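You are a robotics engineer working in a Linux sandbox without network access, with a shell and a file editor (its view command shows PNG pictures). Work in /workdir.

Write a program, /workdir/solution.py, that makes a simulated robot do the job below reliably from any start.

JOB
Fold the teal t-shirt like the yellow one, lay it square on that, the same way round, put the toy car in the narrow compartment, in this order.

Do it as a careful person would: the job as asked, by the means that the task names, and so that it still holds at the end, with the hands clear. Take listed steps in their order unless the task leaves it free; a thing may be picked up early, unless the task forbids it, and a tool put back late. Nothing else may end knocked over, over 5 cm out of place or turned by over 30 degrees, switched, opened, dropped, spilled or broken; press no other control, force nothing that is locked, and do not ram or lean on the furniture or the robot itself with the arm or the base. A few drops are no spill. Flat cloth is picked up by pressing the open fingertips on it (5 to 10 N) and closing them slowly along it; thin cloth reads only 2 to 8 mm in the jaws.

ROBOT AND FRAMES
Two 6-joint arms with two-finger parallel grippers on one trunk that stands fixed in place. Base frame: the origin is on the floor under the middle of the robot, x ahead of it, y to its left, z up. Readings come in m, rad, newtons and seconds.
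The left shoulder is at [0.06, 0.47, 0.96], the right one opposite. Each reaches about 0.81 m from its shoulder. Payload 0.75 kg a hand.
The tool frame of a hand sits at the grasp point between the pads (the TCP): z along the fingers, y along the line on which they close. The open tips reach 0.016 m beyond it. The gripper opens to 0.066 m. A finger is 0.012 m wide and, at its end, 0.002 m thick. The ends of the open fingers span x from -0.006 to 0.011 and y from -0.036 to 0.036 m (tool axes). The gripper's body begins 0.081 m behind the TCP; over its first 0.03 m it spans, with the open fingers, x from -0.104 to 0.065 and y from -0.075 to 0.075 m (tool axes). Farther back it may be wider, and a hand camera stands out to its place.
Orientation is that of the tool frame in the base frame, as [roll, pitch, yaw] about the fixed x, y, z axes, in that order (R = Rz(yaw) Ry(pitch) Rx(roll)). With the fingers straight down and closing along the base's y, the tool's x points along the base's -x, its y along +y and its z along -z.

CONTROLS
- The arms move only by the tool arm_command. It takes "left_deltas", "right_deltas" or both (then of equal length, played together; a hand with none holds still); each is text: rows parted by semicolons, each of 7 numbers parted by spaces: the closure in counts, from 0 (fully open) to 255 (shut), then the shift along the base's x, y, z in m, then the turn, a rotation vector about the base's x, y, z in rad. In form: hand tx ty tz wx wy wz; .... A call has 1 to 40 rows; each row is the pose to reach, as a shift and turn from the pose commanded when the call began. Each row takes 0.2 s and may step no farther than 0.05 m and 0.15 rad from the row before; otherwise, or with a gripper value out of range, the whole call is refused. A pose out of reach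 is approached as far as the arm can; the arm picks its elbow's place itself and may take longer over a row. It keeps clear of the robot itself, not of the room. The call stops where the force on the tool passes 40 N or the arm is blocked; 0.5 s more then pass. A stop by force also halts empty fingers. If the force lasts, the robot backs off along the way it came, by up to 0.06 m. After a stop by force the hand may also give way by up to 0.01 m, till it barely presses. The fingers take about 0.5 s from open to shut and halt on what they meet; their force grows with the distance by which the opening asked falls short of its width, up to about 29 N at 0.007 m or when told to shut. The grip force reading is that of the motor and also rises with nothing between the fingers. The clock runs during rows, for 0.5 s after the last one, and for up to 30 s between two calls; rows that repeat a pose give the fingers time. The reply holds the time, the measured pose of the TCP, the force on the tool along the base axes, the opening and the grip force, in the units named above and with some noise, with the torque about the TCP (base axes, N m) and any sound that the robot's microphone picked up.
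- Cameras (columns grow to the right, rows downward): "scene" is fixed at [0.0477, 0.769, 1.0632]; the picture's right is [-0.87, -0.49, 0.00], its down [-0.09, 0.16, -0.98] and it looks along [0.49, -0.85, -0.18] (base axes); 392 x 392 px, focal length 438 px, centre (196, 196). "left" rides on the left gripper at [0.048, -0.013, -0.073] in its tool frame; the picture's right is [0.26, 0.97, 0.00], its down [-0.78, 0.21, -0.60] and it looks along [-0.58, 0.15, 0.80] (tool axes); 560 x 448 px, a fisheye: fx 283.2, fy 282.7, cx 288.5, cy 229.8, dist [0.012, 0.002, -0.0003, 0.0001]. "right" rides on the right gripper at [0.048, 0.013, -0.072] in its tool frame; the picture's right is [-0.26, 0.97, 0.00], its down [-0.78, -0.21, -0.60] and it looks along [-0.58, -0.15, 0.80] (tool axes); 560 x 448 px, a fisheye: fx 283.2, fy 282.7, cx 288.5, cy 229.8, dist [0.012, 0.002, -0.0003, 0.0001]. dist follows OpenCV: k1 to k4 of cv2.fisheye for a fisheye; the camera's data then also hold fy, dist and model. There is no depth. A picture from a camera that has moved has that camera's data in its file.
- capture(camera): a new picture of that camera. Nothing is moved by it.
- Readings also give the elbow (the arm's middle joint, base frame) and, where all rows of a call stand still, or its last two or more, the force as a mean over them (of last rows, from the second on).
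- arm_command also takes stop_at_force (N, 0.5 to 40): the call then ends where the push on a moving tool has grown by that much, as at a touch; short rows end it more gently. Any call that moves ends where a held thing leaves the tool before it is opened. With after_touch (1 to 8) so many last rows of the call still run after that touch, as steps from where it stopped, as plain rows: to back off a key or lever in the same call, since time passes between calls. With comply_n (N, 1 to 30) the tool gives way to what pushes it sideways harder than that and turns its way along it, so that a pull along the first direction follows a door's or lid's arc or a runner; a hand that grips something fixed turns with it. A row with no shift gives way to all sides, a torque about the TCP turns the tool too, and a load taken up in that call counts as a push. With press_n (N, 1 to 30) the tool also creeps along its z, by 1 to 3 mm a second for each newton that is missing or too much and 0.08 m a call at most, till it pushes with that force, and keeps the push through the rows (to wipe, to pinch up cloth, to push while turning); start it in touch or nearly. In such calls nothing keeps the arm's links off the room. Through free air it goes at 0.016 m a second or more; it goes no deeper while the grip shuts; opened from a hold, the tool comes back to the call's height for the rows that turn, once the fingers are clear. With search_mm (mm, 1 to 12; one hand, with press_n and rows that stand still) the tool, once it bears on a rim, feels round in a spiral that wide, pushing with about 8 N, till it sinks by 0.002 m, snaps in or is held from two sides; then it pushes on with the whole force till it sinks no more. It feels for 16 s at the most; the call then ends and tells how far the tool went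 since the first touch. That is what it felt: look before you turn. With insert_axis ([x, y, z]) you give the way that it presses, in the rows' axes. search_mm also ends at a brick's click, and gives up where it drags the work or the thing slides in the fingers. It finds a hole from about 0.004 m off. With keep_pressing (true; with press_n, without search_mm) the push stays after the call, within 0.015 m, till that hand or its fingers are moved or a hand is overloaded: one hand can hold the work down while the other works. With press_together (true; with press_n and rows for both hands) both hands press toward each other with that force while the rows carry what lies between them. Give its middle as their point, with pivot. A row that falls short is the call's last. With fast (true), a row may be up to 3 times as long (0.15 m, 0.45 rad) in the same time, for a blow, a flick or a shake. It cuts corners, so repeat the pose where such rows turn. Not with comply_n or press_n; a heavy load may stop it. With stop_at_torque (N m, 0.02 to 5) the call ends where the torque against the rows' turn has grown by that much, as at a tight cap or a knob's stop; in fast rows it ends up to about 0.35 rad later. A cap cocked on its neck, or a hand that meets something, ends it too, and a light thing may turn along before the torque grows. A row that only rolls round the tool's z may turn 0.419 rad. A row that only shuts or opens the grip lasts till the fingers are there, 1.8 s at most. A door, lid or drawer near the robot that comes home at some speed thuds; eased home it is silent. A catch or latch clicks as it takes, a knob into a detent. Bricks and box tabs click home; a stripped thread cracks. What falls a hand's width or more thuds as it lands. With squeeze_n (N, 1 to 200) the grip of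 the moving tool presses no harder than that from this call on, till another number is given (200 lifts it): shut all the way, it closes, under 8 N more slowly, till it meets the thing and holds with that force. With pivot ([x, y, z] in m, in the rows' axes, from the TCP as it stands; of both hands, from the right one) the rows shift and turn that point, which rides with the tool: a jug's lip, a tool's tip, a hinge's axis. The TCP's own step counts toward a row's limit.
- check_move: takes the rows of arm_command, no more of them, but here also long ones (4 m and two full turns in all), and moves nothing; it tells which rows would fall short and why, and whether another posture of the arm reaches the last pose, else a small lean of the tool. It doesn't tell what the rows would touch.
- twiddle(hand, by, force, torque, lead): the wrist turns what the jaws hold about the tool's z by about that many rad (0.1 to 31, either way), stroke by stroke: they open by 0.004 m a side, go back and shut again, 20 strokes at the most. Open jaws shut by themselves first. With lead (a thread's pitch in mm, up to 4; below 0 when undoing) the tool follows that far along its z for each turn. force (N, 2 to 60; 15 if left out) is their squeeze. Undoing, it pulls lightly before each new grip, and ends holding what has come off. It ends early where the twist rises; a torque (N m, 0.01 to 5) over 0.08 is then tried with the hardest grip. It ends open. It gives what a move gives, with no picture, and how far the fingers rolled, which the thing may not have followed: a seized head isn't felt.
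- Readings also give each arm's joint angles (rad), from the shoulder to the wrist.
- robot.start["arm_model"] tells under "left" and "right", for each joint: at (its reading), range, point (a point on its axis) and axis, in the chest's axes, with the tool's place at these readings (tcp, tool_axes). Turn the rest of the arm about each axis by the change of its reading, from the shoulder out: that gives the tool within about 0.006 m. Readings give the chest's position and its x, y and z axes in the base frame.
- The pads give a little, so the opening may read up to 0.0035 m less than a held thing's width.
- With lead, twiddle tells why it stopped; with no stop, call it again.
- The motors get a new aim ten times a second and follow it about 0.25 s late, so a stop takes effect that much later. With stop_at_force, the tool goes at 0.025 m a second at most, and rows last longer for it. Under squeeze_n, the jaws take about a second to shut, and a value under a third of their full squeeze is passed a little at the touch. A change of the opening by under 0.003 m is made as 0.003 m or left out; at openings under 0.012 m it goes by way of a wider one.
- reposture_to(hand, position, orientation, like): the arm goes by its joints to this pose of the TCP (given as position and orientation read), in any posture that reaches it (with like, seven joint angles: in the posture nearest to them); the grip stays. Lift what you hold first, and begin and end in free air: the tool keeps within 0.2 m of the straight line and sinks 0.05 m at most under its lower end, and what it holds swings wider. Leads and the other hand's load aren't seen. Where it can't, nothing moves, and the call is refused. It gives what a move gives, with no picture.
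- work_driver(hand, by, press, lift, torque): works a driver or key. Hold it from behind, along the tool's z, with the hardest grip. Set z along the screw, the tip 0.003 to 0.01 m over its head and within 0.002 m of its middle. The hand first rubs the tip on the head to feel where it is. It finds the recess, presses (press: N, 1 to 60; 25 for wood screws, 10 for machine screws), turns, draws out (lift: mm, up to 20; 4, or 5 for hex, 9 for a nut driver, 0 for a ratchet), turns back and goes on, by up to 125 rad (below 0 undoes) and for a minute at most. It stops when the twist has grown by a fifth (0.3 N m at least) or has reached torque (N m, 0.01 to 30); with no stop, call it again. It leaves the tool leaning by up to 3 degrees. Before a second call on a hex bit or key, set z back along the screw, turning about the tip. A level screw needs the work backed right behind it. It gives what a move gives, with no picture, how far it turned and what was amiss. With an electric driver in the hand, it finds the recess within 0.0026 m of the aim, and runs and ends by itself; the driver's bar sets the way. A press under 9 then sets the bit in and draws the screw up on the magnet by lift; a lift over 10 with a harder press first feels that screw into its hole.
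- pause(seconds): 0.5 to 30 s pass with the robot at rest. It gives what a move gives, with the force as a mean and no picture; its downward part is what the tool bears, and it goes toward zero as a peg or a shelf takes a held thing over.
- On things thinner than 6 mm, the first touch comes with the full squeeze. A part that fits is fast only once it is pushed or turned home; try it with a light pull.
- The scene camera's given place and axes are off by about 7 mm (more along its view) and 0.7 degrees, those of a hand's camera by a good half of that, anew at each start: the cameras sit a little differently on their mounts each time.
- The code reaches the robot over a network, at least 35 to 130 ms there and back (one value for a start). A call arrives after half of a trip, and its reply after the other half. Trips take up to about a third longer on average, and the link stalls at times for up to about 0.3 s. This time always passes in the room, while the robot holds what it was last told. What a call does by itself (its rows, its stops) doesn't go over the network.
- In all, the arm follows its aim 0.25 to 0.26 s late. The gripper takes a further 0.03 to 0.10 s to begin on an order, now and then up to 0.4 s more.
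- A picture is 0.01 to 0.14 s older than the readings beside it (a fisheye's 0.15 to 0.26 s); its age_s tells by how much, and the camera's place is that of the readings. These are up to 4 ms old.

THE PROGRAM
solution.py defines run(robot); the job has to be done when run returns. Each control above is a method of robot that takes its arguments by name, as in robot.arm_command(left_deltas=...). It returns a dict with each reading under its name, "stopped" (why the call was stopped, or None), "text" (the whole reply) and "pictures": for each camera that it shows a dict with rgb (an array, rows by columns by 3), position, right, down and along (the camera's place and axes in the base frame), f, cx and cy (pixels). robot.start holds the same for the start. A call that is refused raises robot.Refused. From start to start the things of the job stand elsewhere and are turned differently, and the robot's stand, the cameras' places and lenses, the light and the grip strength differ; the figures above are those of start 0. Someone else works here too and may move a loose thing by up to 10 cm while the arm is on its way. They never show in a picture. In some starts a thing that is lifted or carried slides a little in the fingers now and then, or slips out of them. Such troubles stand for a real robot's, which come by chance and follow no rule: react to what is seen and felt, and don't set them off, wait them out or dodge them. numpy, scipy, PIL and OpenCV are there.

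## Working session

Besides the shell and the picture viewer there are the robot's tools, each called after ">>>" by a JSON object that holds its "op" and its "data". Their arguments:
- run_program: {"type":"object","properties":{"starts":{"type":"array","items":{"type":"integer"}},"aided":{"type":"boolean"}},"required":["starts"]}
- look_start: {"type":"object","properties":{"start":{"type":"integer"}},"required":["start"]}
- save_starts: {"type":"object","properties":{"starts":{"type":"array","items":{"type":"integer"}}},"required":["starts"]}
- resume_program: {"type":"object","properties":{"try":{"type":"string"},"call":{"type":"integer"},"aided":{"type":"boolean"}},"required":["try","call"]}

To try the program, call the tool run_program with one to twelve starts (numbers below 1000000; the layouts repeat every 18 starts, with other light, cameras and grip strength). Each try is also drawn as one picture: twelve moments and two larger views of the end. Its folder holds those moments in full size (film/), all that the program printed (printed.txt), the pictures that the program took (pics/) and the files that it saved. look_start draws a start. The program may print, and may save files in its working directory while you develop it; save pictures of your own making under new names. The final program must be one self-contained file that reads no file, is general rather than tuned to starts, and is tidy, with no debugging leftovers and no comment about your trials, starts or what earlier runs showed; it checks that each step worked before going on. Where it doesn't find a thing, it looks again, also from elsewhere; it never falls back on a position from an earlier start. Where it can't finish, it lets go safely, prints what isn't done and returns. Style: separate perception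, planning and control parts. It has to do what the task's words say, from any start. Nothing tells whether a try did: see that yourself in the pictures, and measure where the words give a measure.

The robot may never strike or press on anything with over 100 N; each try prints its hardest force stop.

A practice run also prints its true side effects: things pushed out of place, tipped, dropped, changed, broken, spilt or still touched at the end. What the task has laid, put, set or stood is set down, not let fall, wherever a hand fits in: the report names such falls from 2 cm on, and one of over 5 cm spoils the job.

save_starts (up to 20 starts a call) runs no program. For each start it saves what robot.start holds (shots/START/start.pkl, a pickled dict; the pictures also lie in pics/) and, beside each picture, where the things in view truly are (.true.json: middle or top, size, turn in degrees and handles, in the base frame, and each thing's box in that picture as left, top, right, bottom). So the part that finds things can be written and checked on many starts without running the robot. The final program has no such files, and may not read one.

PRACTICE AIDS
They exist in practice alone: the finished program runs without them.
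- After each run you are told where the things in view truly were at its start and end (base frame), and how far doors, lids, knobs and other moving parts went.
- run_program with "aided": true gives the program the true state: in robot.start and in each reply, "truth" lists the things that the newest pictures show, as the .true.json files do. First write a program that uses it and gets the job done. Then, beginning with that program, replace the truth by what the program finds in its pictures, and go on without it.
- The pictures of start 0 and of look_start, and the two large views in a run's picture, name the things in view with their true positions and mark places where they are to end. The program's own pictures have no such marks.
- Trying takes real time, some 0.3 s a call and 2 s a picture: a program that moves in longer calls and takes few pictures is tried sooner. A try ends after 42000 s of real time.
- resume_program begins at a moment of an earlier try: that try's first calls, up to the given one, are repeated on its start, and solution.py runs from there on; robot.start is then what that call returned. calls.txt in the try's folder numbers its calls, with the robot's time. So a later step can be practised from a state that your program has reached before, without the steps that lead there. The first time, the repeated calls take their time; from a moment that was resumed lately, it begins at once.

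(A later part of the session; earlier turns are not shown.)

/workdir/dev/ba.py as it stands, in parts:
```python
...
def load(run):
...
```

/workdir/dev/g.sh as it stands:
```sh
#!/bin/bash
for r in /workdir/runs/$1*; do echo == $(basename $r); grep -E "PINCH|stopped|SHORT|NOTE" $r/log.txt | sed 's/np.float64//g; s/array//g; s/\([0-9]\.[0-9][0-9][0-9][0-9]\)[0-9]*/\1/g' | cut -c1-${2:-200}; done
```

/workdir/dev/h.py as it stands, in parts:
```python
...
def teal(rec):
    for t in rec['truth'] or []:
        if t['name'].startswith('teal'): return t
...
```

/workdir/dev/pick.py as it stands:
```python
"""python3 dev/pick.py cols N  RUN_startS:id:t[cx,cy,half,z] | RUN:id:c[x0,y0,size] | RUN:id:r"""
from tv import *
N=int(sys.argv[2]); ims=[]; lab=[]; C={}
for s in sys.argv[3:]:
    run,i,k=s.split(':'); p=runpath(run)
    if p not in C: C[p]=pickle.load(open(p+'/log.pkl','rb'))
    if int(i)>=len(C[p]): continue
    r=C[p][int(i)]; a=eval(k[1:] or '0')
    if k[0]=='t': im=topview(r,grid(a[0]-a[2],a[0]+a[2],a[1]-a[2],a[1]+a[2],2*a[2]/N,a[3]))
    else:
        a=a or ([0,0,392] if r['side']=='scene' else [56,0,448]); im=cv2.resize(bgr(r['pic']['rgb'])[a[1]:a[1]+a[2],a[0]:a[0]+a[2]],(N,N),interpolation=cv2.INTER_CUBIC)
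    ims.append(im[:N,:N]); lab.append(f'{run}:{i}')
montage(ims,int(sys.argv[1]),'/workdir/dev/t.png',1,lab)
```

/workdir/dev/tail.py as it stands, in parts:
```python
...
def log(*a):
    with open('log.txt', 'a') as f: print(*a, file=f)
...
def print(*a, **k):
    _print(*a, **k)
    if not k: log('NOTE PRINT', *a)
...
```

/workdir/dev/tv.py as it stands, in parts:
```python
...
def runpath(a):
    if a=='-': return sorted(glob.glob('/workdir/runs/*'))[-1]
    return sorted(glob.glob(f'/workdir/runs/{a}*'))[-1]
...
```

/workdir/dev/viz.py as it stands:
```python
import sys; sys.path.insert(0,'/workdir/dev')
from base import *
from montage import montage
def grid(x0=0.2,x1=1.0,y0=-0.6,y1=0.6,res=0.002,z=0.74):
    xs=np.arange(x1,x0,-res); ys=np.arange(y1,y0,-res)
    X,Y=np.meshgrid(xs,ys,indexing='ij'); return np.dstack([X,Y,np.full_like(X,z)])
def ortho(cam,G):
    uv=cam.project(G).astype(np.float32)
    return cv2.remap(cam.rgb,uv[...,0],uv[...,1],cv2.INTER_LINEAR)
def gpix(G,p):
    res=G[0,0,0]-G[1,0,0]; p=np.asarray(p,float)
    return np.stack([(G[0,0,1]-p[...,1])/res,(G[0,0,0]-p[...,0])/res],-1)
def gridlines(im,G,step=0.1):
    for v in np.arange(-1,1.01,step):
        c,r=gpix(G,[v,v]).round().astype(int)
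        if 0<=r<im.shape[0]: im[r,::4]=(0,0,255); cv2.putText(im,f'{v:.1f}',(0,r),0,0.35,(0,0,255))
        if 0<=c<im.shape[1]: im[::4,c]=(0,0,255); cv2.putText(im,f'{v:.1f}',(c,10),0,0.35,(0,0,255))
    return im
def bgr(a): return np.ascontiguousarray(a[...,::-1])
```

```bash
cd /workdir; dev/g.sh 047 230
```

```text
== 047_start0
NOTE STEP survey after call 0 t=0.0 real=0
NOTE calibrate [0.3334 1.0049 0.4709]
NOTE find_pile c=[ 0.746 -0.296] yaw=8 size=[0.174 0.162]
NOTE find_car c=[ 0.475 -0.252] yaw=114 size=[0.074 0.041]
NOTE find_box c=[ 0.722 -0.302] yaw=8 size=[0.311 0.214]
NOTE find_shirt n=16 shot=15 c=[0.576 0.336] yaw=28 size=[0.199 0.206] fill=0.72 star=None whole=True
NOTE find_compartment c=[ 0.599 -0.319] yaw=8 size=[0.056 0.208]
NOTE parking_place [ 0.48  -0.466]
NOTE STEP make_way after call 34 t=31.1 real=70
NOTE find_car c=[ 0.474 -0.25 ] yaw=117 size=[0.074 0.041]
NOTE find_car c=[ 0.474 -0.253] yaw=115 size=[0.074 0.041]
NOTE SHUT {'right': (0.027, [0.472, -0.253, 0.754])}
NOTE STEP spread after call 48 t=78.1 real=118
NOTE find_shirt n=2 shot=19 c=[0.573 0.337] yaw=34 size=[0.194 0.217] fill=0.71 star=None whole=True
NOTE corner_to_lift (([0.453, 0.387]), 82)
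NOTE SHUT {'left': (0.0029, [0.466, 0.38, 0.741])}
NOTE hanging_ends ([[0.486, 0.057, 0.924], [0.491, 0.115, 0.932]], ([0.473, 0.119, 1.336]))
NOTE SHUT {'right': (0.0021, [0.494, 0.06, 0.913])}
NOTE find_shirt n=1 shot=22 c=[0.486 0.208] yaw=-2 size=[0.296 0.404] fill=0.62 star=[0.4642 0.2243] whole=False
NOTE fit_pattern [0.275 0.069] -51 fit=1.00
NOTE SHUT {'left': (0.0055, [0.6, 0.189, 0.742])}
NOTE STEP fold_side after call 80 t=150.6 real=637
NOTE find_shirt n=2 shot=24 c=[0.479 0.124] yaw=-8 size=[0.313 0.383] fill=0.72 star=None whole=False
NOTE find_shirt n=3 shot=25 c=[0.479 0.124] yaw=-8 size=[0.313 0.383] fill=0.71 star=None whole=False
NOTE find_shirt n=4 shot=26 c=[0.479 0.123] yaw=-8 size=[0.314 0.381] fill=0.72 star=None whole=False
NOTE find_shirt n=5 shot=27 c=[0.479 0.123] yaw=-8 size=[0.312 0.381] fill=0.72 star=None whole=True
NOTE fit_pattern [ 0.408 -0.057] -3 fit=0.98
NOTE folded_edge [64 69 72 74 76 78 79 80 81 82 83 82 82 82 82 80]
NOTE SHUT {'left': (0.0021, [0.622, 0.206, 0.741]), 'right': (0.0027, [0.532, -0.059, 0.744])}
NOTE STEP fold_across after call 101 t=189.0 real=805
NOTE find_shirt n=2 shot=29 c=[0.419 0.122] yaw=-3 size=[0.161 0.383] fill=0.89 star=None whole=False
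NOTE find_shirt n=3 shot=30 c=[0.419 0.122] yaw=-3 size=[0.161 0.383] fill=0.89 star=None whole=False
NOTE find_shirt n=4 shot=31 c=[0.419 0.122] yaw=-2 size=[0.161 0.383] fill=0.89 star=None whole=False
NOTE find_shirt n=5 shot=32 c=[0.419 0.122] yaw=-2 size=[0.161 0.383] fill=0.90 star=None whole=True
NOTE STEP fold_across after call 120 t=219.9 real=919
NOTE find_shirt n=2 shot=34 c=[0.554 0.135] yaw=-10 size=[0.381 0.163] fill=0.88 star=None whole=True
NOTE SCOOP {'left': (0.0068, [0.459, 0.21, 0.744]), 'right': (0.0072, [0.439, 0.095, 0.747])}
NOTE STEP lay_on_pile after call 133 t=248.4 real=1081
NOTE find_shirt n=2 shot=36 c=[0.463 0.156] yaw=-7 size=[0.175 0.202] fill=0.86 star=[0.4419 0.1561] whole=True
NOTE box_for_laying c=[ 0.42 -0.22] yaw=20 size=[0.311 0.214]
NOTE find_box c=[ 0.722 -0.302] yaw=8 size=[0.305 0.213]
NOTE SHUT {'right': (0.0027, [0.565, -0.323, 0.778])}
NOTE find_box c=[ 0.421 -0.227] yaw=18 size=[0.309 0.212]
NOTE find_pile c=[ 0.448 -0.217] yaw=18 size=[0.18  0.163]
NOTE find_compartment c=[ 0.305 -0.266] yaw=18 size=[0.06  0.208]
NOTE SCOOP {'left': (0.0072, [0.465, 0.231, 0.748]), 'right': (0.0055, [0.447, 0.08, 0.747])}
NOTE STEP stow_car after call 164 t=312.8 real=1374
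NOTE find_box c=[ 0.42  -0.217] yaw=18 size=[0.309 0.234]
NOTE find_box c=[ 0.42  -0.217] yaw=18 size=[0.308 0.233]
NOTE find_box c=[ 0.42  -0.217] yaw=18 size=[0.309 0.235]
NOTE find_box c=[ 0.42  -0.217] yaw=18 size=[0.308 0.234]
NOTE PRINT Trouble in stow_car: the box is not seen
NOTE STEP stow_car after call 183 t=336.5 real=1405
NOTE find_box c=[ 0.42  -0.217] yaw=18 size=[0.308 0.234]
NOTE find_box c=[ 0.42  -0.217] yaw=18 size=[0.308 0.234]
NOTE find_box c=[ 0.42  -0.217] yaw=18 size=[0.309 0.235]
NOTE find_box c=[ 0.42  -0.217] yaw=18 size=[0.308 0.234]
NOTE PRINT Trouble in stow_car: the box is not seen
NOTE STEP stow_car after call 202 t=358.0 real=1438
NOTE find_box c=[ 0.42  -0.217] yaw=18 size=[0.309 0.234]
NOTE find_box c=[ 0.42  -0.217] yaw=18 size=[0.309 0.233]
NOTE find_box c=[ 0.42  -0.217] yaw=18 size=[0.309 0.235]
NOTE find_box c=[ 0.42  -0.217] yaw=18 size=[0.308 0.234]
NOTE PRINT Trouble in stow_car: the box is not seen
NOTE STEP stow_car after call 221 t=379.4 real=1468
NOTE PRINT halted
== 047_start3
NOTE STEP survey after call 0 t=0.0 real=0
NOTE calibrate [0.2363 0.8981 0.4695]
NOTE find_pile c=[ 0.637 -0.274] yaw=14 size=[0.177 0.162]
NOTE find_car c=[ 0.377 -0.193] yaw=143 size=[0.074 0.041]
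NOTE find_box c=[ 0.612 -0.281] yaw=15 size=[0.31  0.216]
NOTE find_shirt n=16 shot=15 c=[0.518 0.335] yaw=25 size=[0.192 0.208] fill=0.72 star=None whole=True
NOTE find_compartment c=[ 0.494 -0.312] yaw=15 size=[0.06 0.21]
NOTE parking_place [ 0.38  -0.458]
NOTE STEP make_way after call 34 t=33.1 real=71
NOTE find_car c=[ 0.374 -0.192] yaw=143 size=[0.074 0.041]
NOTE find_car c=[ 0.378 -0.197] yaw=143 size=[0.074 0.041]
NOTE SHUT {'right': (0.0399, [0.378, -0.198, 0.753])}
NOTE STEP spread after call 48 t=80.1 real=127
NOTE find_shirt n=2 shot=19 c=[0.518 0.335] yaw=29 size=[0.191 0.217] fill=0.71 star=None whole=True
NOTE corner_to_lift (([0.406, 0.397]), 77)
NOTE SHUT {'left': (0.0045, [0.417, 0.387, 0.742])}
NOTE hanging_ends ([[0.438, 0.053, 0.938], [0.439, 0.103, 0.946]], ([0.42 , 0.119, 1.338]))
NOTE SHUT {'right': (0.0021, [0.445, 0.056, 0.928])}
NOTE find_shirt n=1 shot=22 c=[0.412 0.21 ] yaw=-1 size=[0.296 0.392] fill=0.63 star=[0.3914 0.2264] whole=False
NOTE fit_pattern [0.206 0.066] -50 fit=0.98
NOTE SHUT {'left': (0.0036, [0.523, 0.195, 0.742])}
NOTE STEP fold_side after call 80 t=149.3 real=632
NOTE find_shirt n=2 shot=24 c=[0.418 0.124] yaw=-8 size=[0.314 0.382] fill=0.73 star=None whole=True
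NOTE fit_pattern [ 0.342 -0.054] -4 fit=1.00
NOTE folded_edge [72 76 79 81 84 85 87 86 87 89 88 89 88 86 85 85]
NOTE SHUT {'left': (0.0027, [0.567, 0.211, 0.742]), 'right': (0.0, [0.469, -0.039, 0.744])}
NOTE SHUT {'right': (0.0009, [0.466, -0.035, 0.745])}
NOTE STOP 174.3 stopped in row 5 (right hand): the held thing left the tool; the commanded pose is now the measured one
NOTE PRINT Trouble in fold_side: the right hand lost its hold
NOTE STOP 183.6 left hand out of reach, approached as far as the arm can: row 30 (row 30: the arm is stretched; short by 0.011 m and 0.07 rad)
NOTE STEP fold_side after call 103 t=194.1 real=904
NOTE find_shirt n=2 shot=26 c=[0.426 0.108] yaw=-39 size=[0.246 0.162] fill=0.71 star=None whole=True
NOTE fit_pattern [0.219 0.219] -93 fit=0.39
NOTE folded_edge [0 0 0 0 0 0 0 0 0 0 0 0 0 0 0 0]
NOTE STEP spread after call 109 t=200.6 real=912
NOTE PRINT halted
```

View /workdir/runs/047_start0/film.png

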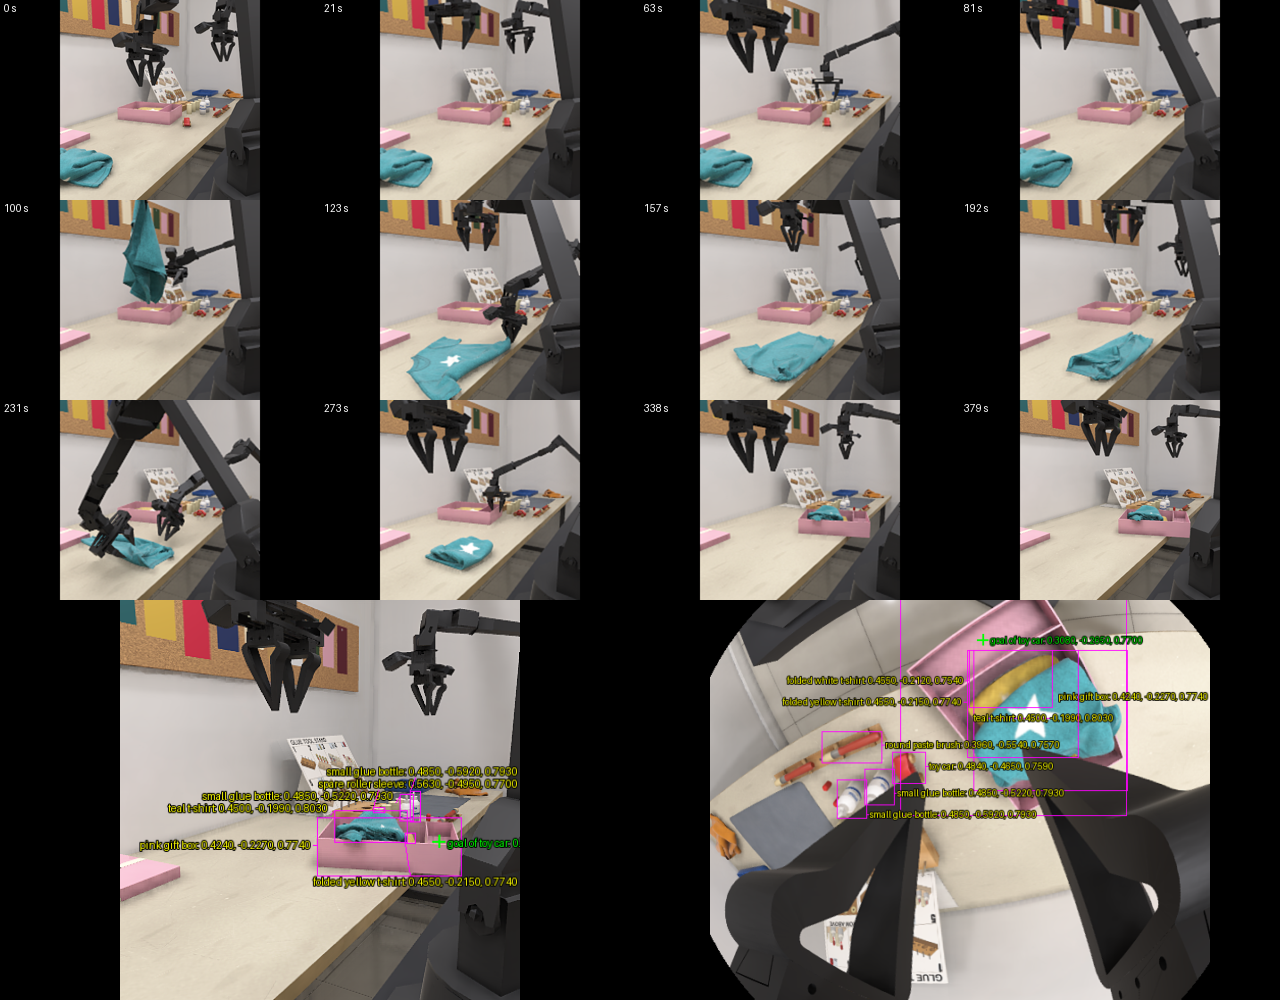

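```bash
cd /workdir; python3 dev/pick.py 4 400 047_start0:22:t[0.48,0.18,0.26,0.745] 047_start0:23:t[0.48,0.13,0.24,0.745] 047_start0:28:t[0.45,0.13,0.22,0.75] 047_start0:29:t[0.45,0.13,0.22,0.75] 047_start0:33:t[0.55,0.13,0.22,0.75] 047_start0:35:t[0.46,0.15,0.14,0.76] 047_start0:36:t[0.46,0.15,0.14,0.76] 047_start0:41:t[0.44,-0.21,0.18,0.8] 047_start0:42:t[0.44,-0.21,0.18,0.8] 047_start0:43:r 047_start3:23:t[0.42,0.13,0.24,0.745] 047_start3:24:t[0.42,0.13,0.24,0.745]; grep -E "shot (2[3-9]|3[0-9]|4[0-2]) " runs/047_start0/log.txt | cut -c1-200
```

```text
  shot 23 left [[0.532, -0.075, 0.742], [0.417, -0.036, 0.75], [0.454, 0.232, 0.749], [0.648, 0.212, 0.742]] [0.439, 0.305, 0.742] 0.77
  shot 24 left [[0.532, -0.075, 0.742], [0.417, -0.036, 0.75], [0.454, 0.232, 0.749], [0.648, 0.212, 0.742]] [0.439, 0.305, 0.742] 0.77
  shot 25 left [[0.532, -0.075, 0.742], [0.417, -0.036, 0.75], [0.454, 0.232, 0.749], [0.648, 0.212, 0.742]] [0.439, 0.305, 0.742] 0.77
  shot 26 left [[0.532, -0.075, 0.742], [0.417, -0.036, 0.75], [0.454, 0.232, 0.749], [0.648, 0.212, 0.742]] [0.439, 0.305, 0.742] 0.77
  shot 27 left [[0.532, -0.075, 0.742], [0.417, -0.036, 0.75], [0.454, 0.232, 0.749], [0.648, 0.212, 0.742]] [0.439, 0.305, 0.742] 0.77
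  shot 28 left [[0.461, -0.067, 0.749], [0.429, -0.042, 0.749], [0.459, 0.227, 0.749], [0.385, 0.202, 0.758]] [0.444, 0.301, 0.742] 0.788
  shot 29 left [[0.461, -0.067, 0.749], [0.429, -0.042, 0.749], [0.459, 0.227, 0.749], [0.385, 0.202, 0.758]] [0.444, 0.301, 0.742] 0.788
  shot 30 left [[0.461, -0.067, 0.749], [0.429, -0.042, 0.749], [0.459, 0.227, 0.749], [0.385, 0.202, 0.758]] [0.444, 0.301, 0.742] 0.788
  shot 31 left [[0.461, -0.067, 0.749], [0.429, -0.042, 0.749], [0.459, 0.227, 0.749], [0.385, 0.202, 0.758]] [0.444, 0.301, 0.742] 0.788
  shot 32 left [[0.461, -0.067, 0.749], [0.429, -0.042, 0.749], [0.459, 0.227, 0.749], [0.385, 0.202, 0.758]] [0.444, 0.301, 0.742] 0.788
  shot 33 left [[0.742, 0.135, 0.75], [0.715, 0.125, 0.75], [0.456, 0.186, 0.748], [0.471, 0.11, 0.758]] [0.381, 0.182, 0.742] 0.787
  shot 34 left [[0.742, 0.135, 0.75], [0.715, 0.125, 0.75], [0.456, 0.186, 0.748], [0.471, 0.11, 0.758]] [0.381, 0.182, 0.742] 0.787
  shot 35 left [[0.553, 0.199, 0.752], [0.531, 0.181, 0.747], [0.414, 0.141, 0.75], [0.429, 0.201, 0.756]] [0.5, 0.163, 0.749] 0.788
  shot 36 left [[0.553, 0.199, 0.752], [0.531, 0.181, 0.747], [0.414, 0.141, 0.75], [0.429, 0.201, 0.756]] [0.5, 0.163, 0.749] 0.788
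  shot 37 right [[0.553, 0.199, 0.752], [0.531, 0.181, 0.747], [0.414, 0.141, 0.75], [0.429, 0.201, 0.756]] [0.5, 0.163, 0.749] 0.788
  shot 38 right [[0.553, 0.199, 0.752], [0.531, 0.181, 0.747], [0.414, 0.141, 0.75], [0.429, 0.201, 0.756]] [0.5, 0.163, 0.749] 0.788
  shot 39 right [[0.553, 0.199, 0.752], [0.531, 0.181, 0.747], [0.414, 0.141, 0.75], [0.429, 0.201, 0.756]] [0.5, 0.163, 0.749] 0.788
  shot 40 right [[0.553, 0.199, 0.752], [0.531, 0.181, 0.747], [0.414, 0.141, 0.75], [0.429, 0.201, 0.756]] [0.5, 0.163, 0.749] 0.788
  shot 41 right [[0.498, -0.103, 0.808], [0.459, -0.121, 0.785], [0.484, -0.28, 0.786], [0.411, -0.18, 0.808]] [0.524, -0.179, 0.786] 0.839
  shot 42 right [[0.498, -0.103, 0.808], [0.459, -0.121, 0.785], [0.484, -0.28, 0.786], [0.411, -0.18, 0.808]] [0.524, -0.179, 0.786] 0.839
```

View /workdir/dev/t.png

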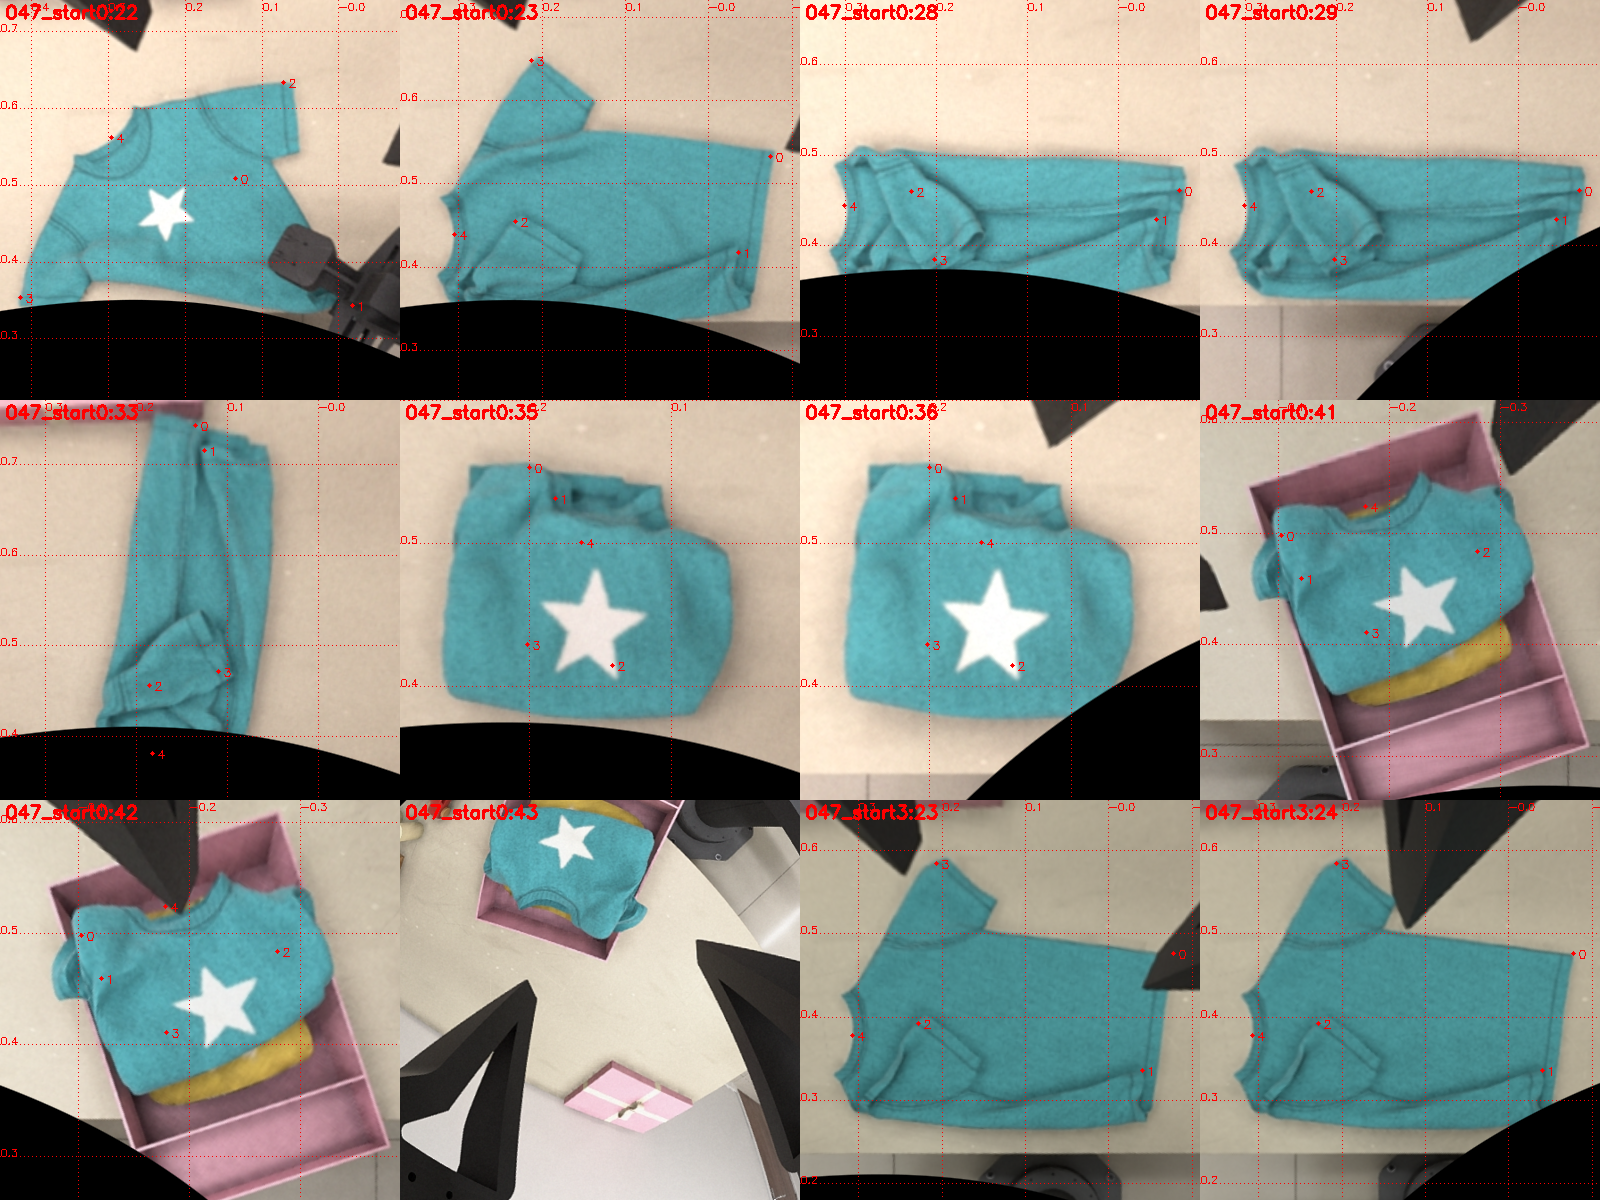

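```bash
cd /workdir; for r in 042 043 044 045; do echo == $r; tail -12 runs/${r}_start0/solution.py; grep -E "NOTE|PINCH|shot" runs/${r}_start0/log.txt | sed 's/np.float64//g; s/array//g; s/\([0-9]\.[0-9][0-9][0-9][0-9]\)[0-9]*/\1/g' | cut -c1-190 | head -32; done; grep -A14 "SCOOP" runs/047_start0/log.txt | cut -c1-200 | head -20
```

```text
== 042
import sys; sys.path.insert(0,'/workdir/dev')
from steps3 import *
def run(robot):
    b,w=setup(robot); mark(b,'setup')
    collar_flip(b,w); mark(b,'flipped')
    strip_x(b,w,0.12,0.09,0.35)
NOTE world Table(near=(0.3345), far=(1.0124), left=(0.4715)) -0.05
NOTE MARK setup t= 121.9 real 85
  shot 0 left truth [[0.737, 0.164, 0.749], [0.711, 0.101, 0.752], [0.459, 0.189, 0.747], [0.462, 0.151, 0.776]] [0.37, 0.159, 0.742] 0.54 0.782
  shot 1 left truth [[0.737, 0.164, 0.749], [0.711, 0.101, 0.752], [0.459, 0.189, 0.747], [0.462, 0.151, 0.776]] [0.37, 0.159, 0.742] 0.54 0.782
NOTE strip Block(centre=([0.5453, 0.1347]), yaw=(-0.1009), size=([0.3883, 0.1773]), top=0)
NOTE points [([0.4108, 0.2375]), ([0.3943, 0.0743])]
NOTE scoop margins [0.61, 0.19]
NOTE table {'left': (0.0002), 'right': (0.0043)}
  shot 2 scene truth [[0.737, 0.164, 0.749], [0.711, 0.101, 0.752], [0.459, 0.189, 0.747], [0.463, 0.149, 0.777]] [0.37, 0.159, 0.742] 0.53 0.781
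PINCH scoop left 0.0032 [0.4071 0.2174 0.7439]
PINCH scoop right 0.0044 [0.3964 0.0956 0.7499]
  shot 3 left truth [[0.737, 0.165, 0.749], [0.711, 0.101, 0.752], [0.448, 0.187, 0.747], [0.455, 0.156, 0.778]] [0.372, 0.161, 0.745] 0.53 0.781
  shot 4 right truth [[0.737, 0.165, 0.749], [0.711, 0.101, 0.752], [0.448, 0.187, 0.747], [0.455, 0.156, 0.778]] [0.372, 0.161, 0.745] 0.53 0.781
NOTE margins {'left': [0.66, 0.78, 0.86], 'right': [0.31, 0.48, 0.55]}
  shot 5 scene truth [[0.57, 0.17, 0.749], [0.549, 0.102, 0.752], [0.394, 0.149, 0.873], [0.411, 0.169, 0.828]] [0.326, 0.137, 0.925] 0.38 0.934
NOTE T 0.1131 {'left': 0.0027, 'right': 0.0042}
NOTE margins {'left': [0.94, 0.84, 0.6], 'right': [0.57, 0.47, 0.17]}
  shot 6 scene truth [[0.571, 0.174, 0.749], [0.551, 0.099, 0.754], [0.49, 0.076, 0.759], [0.474, 0.193, 0.765]] [0.509, 0.124, 0.848] 0.31 0.882
NOTE margins {'left': [0.43, 0.39], 'right': [0.2, 0.1]}
  shot 7 scene truth [[0.575, 0.179, 0.75], [0.55, 0.099, 0.752], [0.489, 0.077, 0.748], [0.471, 0.195, 0.758]] [0.548, 0.12, 0.755] 0.34 0.781
NOTE MARK flipped t= 157.7 real 311
  shot 8 left truth [[0.576, 0.176, 0.75], [0.552, 0.093, 0.752], [0.493, 0.072, 0.749], [0.472, 0.193, 0.758]] [0.552, 0.116, 0.751] 0.35 0.783
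  shot 9 left truth [[0.576, 0.176, 0.75], [0.552, 0.093, 0.752], [0.493, 0.072, 0.749], [0.472, 0.193, 0.758]] [0.552, 0.116, 0.751] 0.35 0.783
NOTE strip Block(centre=([0.4767, 0.1327]), yaw=(-0.1115), size=([0.1928, 0.2495]), top=0)
== 043
import sys; sys.path.insert(0,'/workdir/dev')
from steps3 import *
def run(robot):
    b,w=setup(robot); mark(b,'setup')
    collar_flip(b,w); mark(b,'flipped')
    strip_x(b,w,0.14,0.11,0.35,yaws=(20,))
NOTE world Table(near=(0.3345), far=(1.0124), left=(0.4715)) -0.05
NOTE MARK setup t= 121.9 real 11
  shot 0 left truth [[0.737, 0.164, 0.749], [0.711, 0.101, 0.752], [0.459, 0.189, 0.747], [0.462, 0.151, 0.776]] [0.37, 0.159, 0.742] 0.54 0.782
NOTE strip Block(centre=([0.5679, 0.1328]), yaw=(-0.1010), size=([0.3426, 0.1775]), top=0)
NOTE points [([0.4561, 0.2321]), ([0.439 , 0.0633])]
NOTE scoop margins [0.52, 0.11]
NOTE table {'left': (-0.0003), 'right': (0.0036)}
PINCH scoop left 0.0053 [0.4522 0.2077 0.7459]
PINCH scoop right 0.0047 [0.4388 0.0866 0.75  ]
NOTE margins {'left': [0.55, 0.59, 0.61, 0.63], 'right': [0.2, 0.25, 0.27, 0.3]}
  shot 1 scene truth [[0.573, 0.171, 0.749], [0.553, 0.104, 0.752], [0.357, 0.157, 0.779], [0.395, 0.161, 0.771]] [0.305, 0.137, 0.786] 0.42 0.85
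NOTE T 0.0709 {'left': 0.0047, 'right': 0.0046}
NOTE margins {'left': [0.68, 0.55], 'right': [0.38, 0.32]}
  shot 2 scene truth [[0.573, 0.171, 0.749], [0.555, 0.1, 0.754], [0.412, 0.123, 0.745], [0.412, 0.168, 0.745]] [0.498, 0.125, 0.783] 0.31 0.832
NOTE margins {'left': [0.54], 'right': [0.11]}
  shot 3 scene truth [[0.573, 0.171, 0.749], [0.555, 0.1, 0.754], [0.415, 0.121, 0.745], [0.413, 0.167, 0.745]] [0.513, 0.124, 0.772] 0.3 0.823
NOTE margins {'left': [0.46, 0.38], 'right': [0.19, 0.1]}
  shot 4 scene truth [[0.584, 0.174, 0.748], [0.569, 0.098, 0.753], [0.457, 0.107, 0.745], [0.454, 0.157, 0.746]] [0.579, 0.113, 0.751] 0.27 0.79
  shot 5 left truth [[0.584, 0.175, 0.748], [0.569, 0.098, 0.753], [0.457, 0.107, 0.745], [0.454, 0.157, 0.746]] [0.579, 0.113, 0.751] 0.27 0.79
  shot 6 right truth [[0.584, 0.175, 0.748], [0.569, 0.098, 0.753], [0.457, 0.107, 0.745], [0.454, 0.157, 0.746]] [0.579, 0.113, 0.751] 0.27 0.79
  shot 7 scene truth [[0.585, 0.175, 0.75], [0.569, 0.098, 0.752], [0.459, 0.103, 0.745], [0.453, 0.156, 0.745]] [0.581, 0.11, 0.748] 0.28 0.787
  shot 8 left truth [[0.585, 0.175, 0.75], [0.569, 0.098, 0.752], [0.459, 0.103, 0.745], [0.453, 0.156, 0.745]] [0.581, 0.11, 0.748] 0.28 0.787
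  shot 9 right truth [[0.585, 0.175, 0.75], [0.569, 0.098, 0.752], [0.459, 0.103, 0.745], [0.453, 0.156, 0.745]] [0.581, 0.11, 0.748] 0.28 0.787
  shot 10 scene truth [[0.587, 0.169, 0.75], [0.568, 0.092, 0.752], [0.458, 0.101, 0.745], [0.454, 0.154, 0.745]] [0.581, 0.104, 0.748] 0.28 0.789
NOTE MARK flipped t= 155.4 real 245
  shot 11 left truth [[0.587, 0.169, 0.75], [0.568, 0.092, 0.752], [0.458, 0.101, 0.745], [0.454, 0.154, 0.745]] [0.581, 0.104, 0.748] 0.28 0.789
NOTE strip Block(centre=([0.5078, 0.1107]), yaw=(-0.0625), size=([0.1869, 0.2025]), top=0)
== 044
    b,w=setup(robot); mark(b,'setup'); R=b.arms['right']; log('NOTE',w.box,w.comp,w.car,w.pile)
    def look(): things(shot(b,'scene'),'box','yellow','car')
    look(); move_car(b,w.car,(w.x0+0.04,-0.40),0); look()
    box=w.box; p=box_at(box,-box.size[0]/2,0); yaw=box.yaw+np.pi/2
    at=lambda p,z,yaw:reaching(R,above(p,z),yaw,least=0)
    b.travel(opening=0.03,right=at(p,0.13,yaw)); b.move(step=0.015,right=at(p,0.04,yaw)); b.set_opening(['right'],SHUT,3); log('NOTE wall',b.width,b.grip_force)
    b.move(step=0.015,right=at(p+[-0.08,0],0.04,yaw)); look()
    b.move(step=0.015,right=at(p+[-0.08,0.10],0.04,yaw)); look()
    b.move(step=0.015,turn=0.06,right=at(p+[-0.08,0.10],0.04,yaw+0.4)); look()
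    b.move(step=0.015,turn=0.06,right=at(p+[-0.19,0.13],0.04,yaw+0.2)); look(); view(b,'right',False)
    b.move(step=0.015,turn=0.06,right=at(p,0.04,yaw)); look()
    release(b,['right'],0.03,0.1); look()
NOTE world Table(near=(0.3345), far=(1.0124), left=(0.4715)) -0.05
NOTE MARK setup t= 2.3 real 2
NOTE Block(centre=([ 0.7248, -0.3022]), yaw=(0.1368), size=([0.3126, 0.2142]), top=(0.8066)) Block(centre=([ 0.6006, -0.3193]), yaw=(0.1368), size=([0.056 , 0.2082]), top=(0.8066)) Block(cen
  shot 0 scene truth [[0.488, 0.322, 0.742], [0.578, 0.256, 0.741], [0.635, 0.278, 0.741], [0.464, 0.392, 0.741]] [0.634, 0.346, 0.742] 0.26 0.8
NOTE truth toy car [0.475, -0.253, 0.759] 115.0 [0.074, 0.041, 0.038] 0 None None
NOTE truth pink gift box [0.721, -0.301, 0.774] -82.0 [0.216, 0.312, 0.068] 0 None None
NOTE car width {'left': 0.0659, 'right': 0.027}
  shot 1 scene truth [[0.488, 0.322, 0.742], [0.578, 0.256, 0.741], [0.635, 0.278, 0.741], [0.464, 0.392, 0.741]] [0.634, 0.346, 0.742] 0.26 0.8
NOTE truth toy car [0.371, -0.401, 0.759] -179.0 [0.074, 0.041, 0.038] 0 None None
NOTE truth pink gift box [0.721, -0.301, 0.774] -82.0 [0.216, 0.312, 0.068] 0 None None
NOTE truth folded yellow t-shirt [0.754, -0.296, 0.774] -82.0 [0.18, 0.199, 0.02] 0 None None
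NOTE wall {'left': 0.0659, 'right': 0.0027} {'left': 0.0, 'right': 29.1}
  shot 2 scene truth [[0.488, 0.322, 0.742], [0.578, 0.256, 0.741], [0.635, 0.278, 0.741], [0.464, 0.392, 0.741]] [0.634, 0.346, 0.742] 0.26 0.8
NOTE truth toy car [0.371, -0.401, 0.759] -179.0 [0.074, 0.041, 0.038] 0 None None
NOTE truth pink gift box [0.643, -0.304, 0.774] -83.0 [0.216, 0.312, 0.068] 0 None None
NOTE truth folded yellow t-shirt [0.676, -0.299, 0.774] -83.0 [0.18, 0.199, 0.02] 0 None None
  shot 3 scene truth [[0.488, 0.322, 0.742], [0.578, 0.256, 0.741], [0.635, 0.278, 0.741], [0.464, 0.392, 0.741]] [0.634, 0.346, 0.742] 0.26 0.8
NOTE truth toy car [0.371, -0.401, 0.759] -179.0 [0.074, 0.041, 0.038] 0 None None
NOTE truth pink gift box [0.644, -0.209, 0.775] -84.0 [0.216, 0.312, 0.068] 0 None None
NOTE truth folded yellow t-shirt [0.677, -0.204, 0.775] -84.0 [0.18, 0.199, 0.02] 0 None None
  shot 4 scene truth [[0.488, 0.322, 0.742], [0.578, 0.256, 0.741], [0.635, 0.278, 0.741], [0.464, 0.392, 0.741]] [0.634, 0.346, 0.742] 0.26 0.8
NOTE truth toy car [0.371, -0.401, 0.759] -179.0 [0.074, 0.041, 0.038] 0 None None
NOTE truth pink gift box [0.626, -0.149, 0.775] -61.0 [0.216, 0.312, 0.068] 0 None None
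NOTE truth folded yellow t-shirt [0.655, -0.132, 0.775] -61.0 [0.18, 0.199, 0.02] 0 None None
  shot 5 scene truth [[0.488, 0.322, 0.742], [0.578, 0.256, 0.741], [0.635, 0.278, 0.741], [0.464, 0.392, 0.741]] [0.634, 0.346, 0.742] 0.26 0.8
NOTE truth toy car [0.371, -0.401, 0.759] -179.0 [0.074, 0.041, 0.038] 0 None None
NOTE truth pink gift box [0.527, -0.147, 0.774] -72.0 [0.216, 0.312, 0.068] 0 None None
NOTE truth folded yellow t-shirt [0.558, -0.136, 0.774] -72.0 [0.18, 0.199, 0.02] 0 None None
  shot 6 right truth [[0.488, 0.322, 0.742], [0.578, 0.256, 0.741], [0.635, 0.278, 0.741], [0.464, 0.392, 0.741]] [0.634, 0.346, 0.742] 0.26 0.8
  shot 7 scene truth [[0.488, 0.322, 0.742], [0.578, 0.256, 0.741], [0.635, 0.278, 0.741], [0.464, 0.392, 0.741]] [0.634, 0.346, 0.742] 0.26 0.8
NOTE truth toy car [0.371, -0.401, 0.759] -179.0 [0.074, 0.041, 0.038] 0 None None
NOTE truth pink gift box [0.723, -0.298, 0.774] -81.0 [0.216, 0.312, 0.068] 0 None None
== 045
import sys; sys.path.insert(0,'/workdir/dev')
from steps4 import *
def run(robot):
    b,w=setup(robot); mark(b,'setup')
    low_flip(b,w); mark(b,'flipped')
    carry(b,w)
NOTE world Table(near=(0.3345), far=(1.0124), left=(0.4715)) -0.05
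NOTE MARK setup t= 121.9 real 15
  shot 0 left truth [[0.737, 0.164, 0.749], [0.711, 0.101, 0.752], [0.459, 0.189, 0.747], [0.462, 0.151, 0.776]] [0.37, 0.159, 0.742] 0.54 0.782
  shot 1 left truth [[0.737, 0.164, 0.749], [0.711, 0.101, 0.752], [0.459, 0.189, 0.747], [0.462, 0.151, 0.776]] [0.37, 0.159, 0.742] 0.54 0.782
NOTE strip Block(centre=([0.5456, 0.1348]), yaw=(-0.0959), size=([0.3881, 0.1768]), top=0)
NOTE points [([0.4454, 0.2323]), ([0.4293, 0.0646])]
NOTE scoop margins [0.54, 0.13]
NOTE table {'left': (-0.0003), 'right': (0.0038)}
PINCH scoop left 0.0053 [0.4419 0.2083 0.7455]
PINCH scoop right 0.0047 [0.4296 0.0869 0.7498]
NOTE margins {'left': [0.57, 0.59, 0.61, 0.63], 'right': [0.25, 0.19, 0.21, 0.25]}
  shot 2 scene truth [[0.538, 0.205, 0.749], [0.517, 0.137, 0.752], [0.315, 0.181, 0.779], [0.343, 0.217, 0.768]] [0.253, 0.183, 0.811] 0.46 0.85
NOTE T 0.0125 0.1642 {'left': 0.0042, 'right': 0.0042}
NOTE margins {'left': [0.67, 0.74, 0.67, 0.57], 'right': [0.32, 0.27, 0.25, 0.21]}
  shot 3 scene truth [[0.548, 0.209, 0.75], [0.527, 0.134, 0.753], [0.403, 0.157, 0.745], [0.387, 0.202, 0.76]] [0.511, 0.158, 0.762] 0.3 0.795
  shot 4 scene truth [[0.55, 0.21, 0.75], [0.524, 0.134, 0.752], [0.402, 0.158, 0.745], [0.382, 0.205, 0.754]] [0.519, 0.153, 0.749] 0.31 0.782
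NOTE MARK flipped t= 156.5 real 293
  shot 5 left truth [[0.55, 0.21, 0.75], [0.524, 0.134, 0.752], [0.402, 0.158, 0.745], [0.382, 0.205, 0.754]] [0.519, 0.153, 0.749] 0.31 0.782
  shot 6 left truth [[0.55, 0.21, 0.75], [0.524, 0.134, 0.752], [0.402, 0.158, 0.745], [0.382, 0.205, 0.754]] [0.519, 0.153, 0.749] 0.31 0.782
NOTE packet Block(centre=([0.4517, 0.1548]), yaw=(-0.0437), size=([0.1922, 0.2046]), top=0)
NOTE plan ((0.0182), Block(centre=([ 0.4445, -0.2   ]), yaw=(0.0872), size=([0.3126, 0.2142]), top=(0.8066)), 0.0193, (0.0321))
NOTE car width {'left': 0.0659, 'right': 0.027}
NOTE wall {'left': 0.0659, 'right': 0.0027}
NOTE scoop margins [0.58, 0.11]
NOTE table {'left': (0.0007), 'right': (0.0035)}
  shot 7 scene truth [[0.549, 0.21, 0.75], [0.524, 0.134, 0.752], [0.401, 0.158, 0.745], [0.382, 0.204, 0.753]] [0.52, 0.153, 0.748] 0.3 0.783
PINCH scoop left 0.0074 [0.4438 0.2292 0.7478]
PINCH scoop right 0.0078 [0.4356 0.0808 0.7511]
  shot 8 left truth [[0.545, 0.219, 0.752], [0.522, 0.137, 0.752], [0.401, 0.162, 0.747], [0.384, 0.207, 0.752]] [0.516, 0.159, 0.75] 0.31 0.782
  shot 9 right truth [[0.545, 0.219, 0.752], [0.522, 0.137, 0.752], [0.401, 0.162, 0.747], [0.384, 0.207, 0.752]] [0.516, 0.159, 0.75] 0.31 0.782
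NOTE MARK scooped t= 207.2 real 409
NOTE margins {'left': [0.67, 0.93], 'right': [0.29, 0.46]}
NOTE SCOOP {'left': (0.0068, [0.459, 0.21, 0.744]), 'right': (0.0072, [0.439, 0.095, 0.747])}
  #131 t=244.7 (1056s) fold_across left tip=[0.4919 0.2181 0.7655] e=[-1.6  1.  -2.5] eR=[ 0.1  0.4 -0.2] w=0.0059 m=0.46 F=[-15.2, 2.0, 5.1]
  #131 t=244.7 (1056s) fold_across right tip=[0.4667 0.0772 0.7636] e=[-1.8 -0.9 -4.4] eR=[-0.4  0.1  0.2] w=0.0029 m=0.12 F=[-12.8, -11.4, 6.2]
  #132 t=246.1 (1069s) _logged_set left tip=[0.4931 0.2196 0.7642] e=[-0.3  2.5 -3.8] eR=[ 0.3  0.5 -0. ] w=0.0399 m=0.46 F=[-15.2, 2.6, 4.5]
  #132 t=246.1 (1069s) _logged_set right tip=[0.4681 0.077  0.763 ] e=[-0.3 -1.1 -5. ] eR=[-0.3  0.2  0.2] w=0.0401 m=0.17 F=[-10.0, -10.3, 5.2]
  #133 t=248.4 (1081s) withdraw left tip=[0.4992 0.2508 0.9005] e=[-0.   2.1 -5.8] eR=[0.2 0.7 0.1] w=0.0399 m=0.36 F=[-1.8, -0.1, -6.4]
  #133 t=248.4 (1081s) withdraw right tip=[0.4625 0.0421 0.8945] e=[ 0.3 -1.3 -8.8] eR=[-0.9  0.5 -0. ] w=0.0401 m=0.00 F=[-1.0, 0.4, -6.9]
NOTE STEP lay_on_pile after call 133 t=248.4 real=1081
  #134 t=254.9 (1087s) views_of left tip=[0.4568 0.1025 1.0062] e=[ 0.6 -0.5 -4.9] eR=[0.2 0.1 0.4] w=0.0659 m=0.27 F=[-19.8, 19.0, -10.5]
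  #134 t=254.9 (1087s) views_of right tip=[ 0.3013 -0.2503  0.9953] e=[ 1.4 -0.3 -4.7] eR=[-0.3  0.5 -0.3] w=0.0659 m=0.10 F=[9.0, 9.0, 1.0]
  shot 35 left [[0.553, 0.199, 0.752], [0.531, 0.181, 0.747], [0.414, 0.141, 0.75], [0.429, 0.201, 0.756]] [0.5, 0.163, 0.749] 0.788
  #137 t=258.0 (1092s) views_of left tip=[0.4563 0.1617 1.0056] e=[ 1.6  0.8 -5.4] eR=[0.6 0.2 0.2] w=0.0659 m=0.32 F=[20.4, -16.2, 7.9]
  #137 t=258.0 (1092s) views_of right tip=[ 0.3002 -0.2516  0.9956] e=[ 0.3 -1.6 -4.4] eR=[-0.6  0.5 -0.1] w=0.0659 m=0.79 F=[4.6, 3.6, -2.9]
  shot 36 left [[0.553, 0.199, 0.752], [0.531, 0.181, 0.747], [0.414, 0.141, 0.75], [0.429, 0.201, 0.756]] [0.5, 0.163, 0.749] 0.788
NOTE find_shirt n=2 shot=36 c=[0.463 0.156] yaw=-7 size=[0.175 0.202] fill=0.86 star=[0.4419 0.1561] whole=True
--
NOTE SCOOP {'left': (0.0072, [0.465, 0.231, 0.748]), 'right': (0.0055, [0.447, 0.08, 0.747])}
  #162 t=303.8 (1269s) lay_on_pile left tip=[ 0.4193 -0.1372  0.8082] e=[-0.8 -2.2  0.2] eR=[-0.2 -0.1  0.1] w=0.0065 m=0.21 F=[5.5, -7.8, 5.1]
  #162 t=303.8 (1269s) lay_on_pile right tip=[ 0.471  -0.2914  0.8067] e=[-3.2  7.3 -1.3] eR=[0.3 0.6 0.4] w=0.0047 m=0.20 F=[1.3, 5.5, 4.8]
  #163 t=310.5 (1355s) _logged_set left tip=[ 0.42   -0.1407  0.8139] e=[-0.1 -5.7  5.9] eR=[-1.5 -0.6  0.5] w=0.0327 m=0.21 F=[-2.7, 1.7, 6.4]
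```

```bash
cd /workdir/dev; python3 - <<'EOF'
from tv import *
L=pickle.load(open(runpath('047_start0')+'/log.pkl','rb'))
for i in (23,28,35,41):
    print(i,teal(L[i]))
for t in L[41]['truth']:
    if not t['name'].startswith('teal'): print(t)
EOF
ls /workdir/runs/047_start0/film; python3 pick.py 3 520 043:11:t[0.5,0.11,0.14,0.765] 045:6:t[0.45,0.15,0.14,0.765] 047_start0:35:t[0.46,0.15,0.14,0.765] 043:2:c[90,190,200] 043:4:c[90,190,200] 043:10:c[90,190,200]
```

```text
23 {'name': 'teal t-shirt', 'centre': [0.445, 0.136, 0.746], 'corners': [[0.352, -0.051, 0.744], [0.539, -0.078, 0.748], [0.655, 0.204, 0.742], [0.363, 0.308, 0.749]], 'top_z': 0.77, 'own_corners': [[0.532, -0.075, 0.742], [0.417, -0.036, 0.75], [0.454, 0.232, 0.749], [0.648, 0.212, 0.742]], 'lies_open': 0.73, 'neck': [0.439, 0.305, 0.742]}
28 {'name': 'teal t-shirt', 'centre': [0.423, 0.132, 0.749], 'corners': [[0.363, -0.059, 0.743], [0.489, -0.072, 0.743], [0.492, 0.313, 0.746], [0.361, 0.298, 0.752]], 'top_z': 0.788, 'own_corners': [[0.461, -0.067, 0.749], [0.429, -0.042, 0.749], [0.459, 0.227, 0.749], [0.385, 0.202, 0.758]], 'lies_open': 0.48, 'neck': [0.444, 0.301, 0.742]}
35 {'name': 'teal t-shirt', 'centre': [0.461, 0.164, 0.758], 'corners': [[0.385, 0.083, 0.764], [0.495, 0.063, 0.757], [0.559, 0.243, 0.753], [0.395, 0.252, 0.76]], 'top_z': 0.788, 'own_corners': [[0.553, 0.199, 0.752], [0.531, 0.181, 0.747], [0.414, 0.141, 0.75], [0.429, 0.201, 0.756]], 'lies_open': 0.26, 'neck': [0.5, 0.163, 0.749]}
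41 {'name': 'teal t-shirt', 'centre': [0.45, -0.199, 0.803], 'corners': [[0.357, -0.152, 0.798], [0.44, -0.319, 0.805], [0.538, -0.291, 0.804], [0.488, -0.095, 0.811]], 'top_z': 0.839, 'own_corners': [[0.498, -0.103, 0.808], [0.459, -0.121, 0.785], [0.484, -0.28, 0.786], [0.411, -0.18, 0.808]], 'lies_open': 0.26, 'neck': [0.524, -0.179, 0.786]}
{'name': 'toy car', 'centre': [0.484, -0.465, 0.759], 'size': [0.074, 0.041, 0.038], 'yaw': 0.0, 'tilt': 0, 'foot_top_z': [0.74, 0.778]}
{'name': 'narrow compartment', 'top': [0.308, -0.265, 0.77], 'size': [0.21, 0.062], 'yaw': -72.0}
{'name': 'folded yellow t-shirt', 'centre': [0.455, -0.215, 0.774], 'size': [0.18, 0.199, 0.02], 'yaw': -72.0, 'tilt': 0, 'foot_top_z': [0.764, 0.785]}
{'name': 'pink gift box', 'centre': [0.424, -0.227, 0.774], 'size': [0.216, 0.312, 0.068], 'yaw': -72.0, 'tilt': 0, 'foot_top_z': [0.74, 0.808]}
{'name': 'folded white t-shirt', 'centre': [0.455, -0.212, 0.754], 'size': [0.18, 0.199, 0.02], 'yaw': -72.0, 'tilt': 0, 'foot_top_z': [0.741, 0.766]}
00_0s.png
01_21s.png
02_63s.png
03_81s.png
04_100s.png
05_123s.png
06_157s.png
07_192s.png
08_231s.png
09_273s.png
10_338s.png
11_379s.png
```

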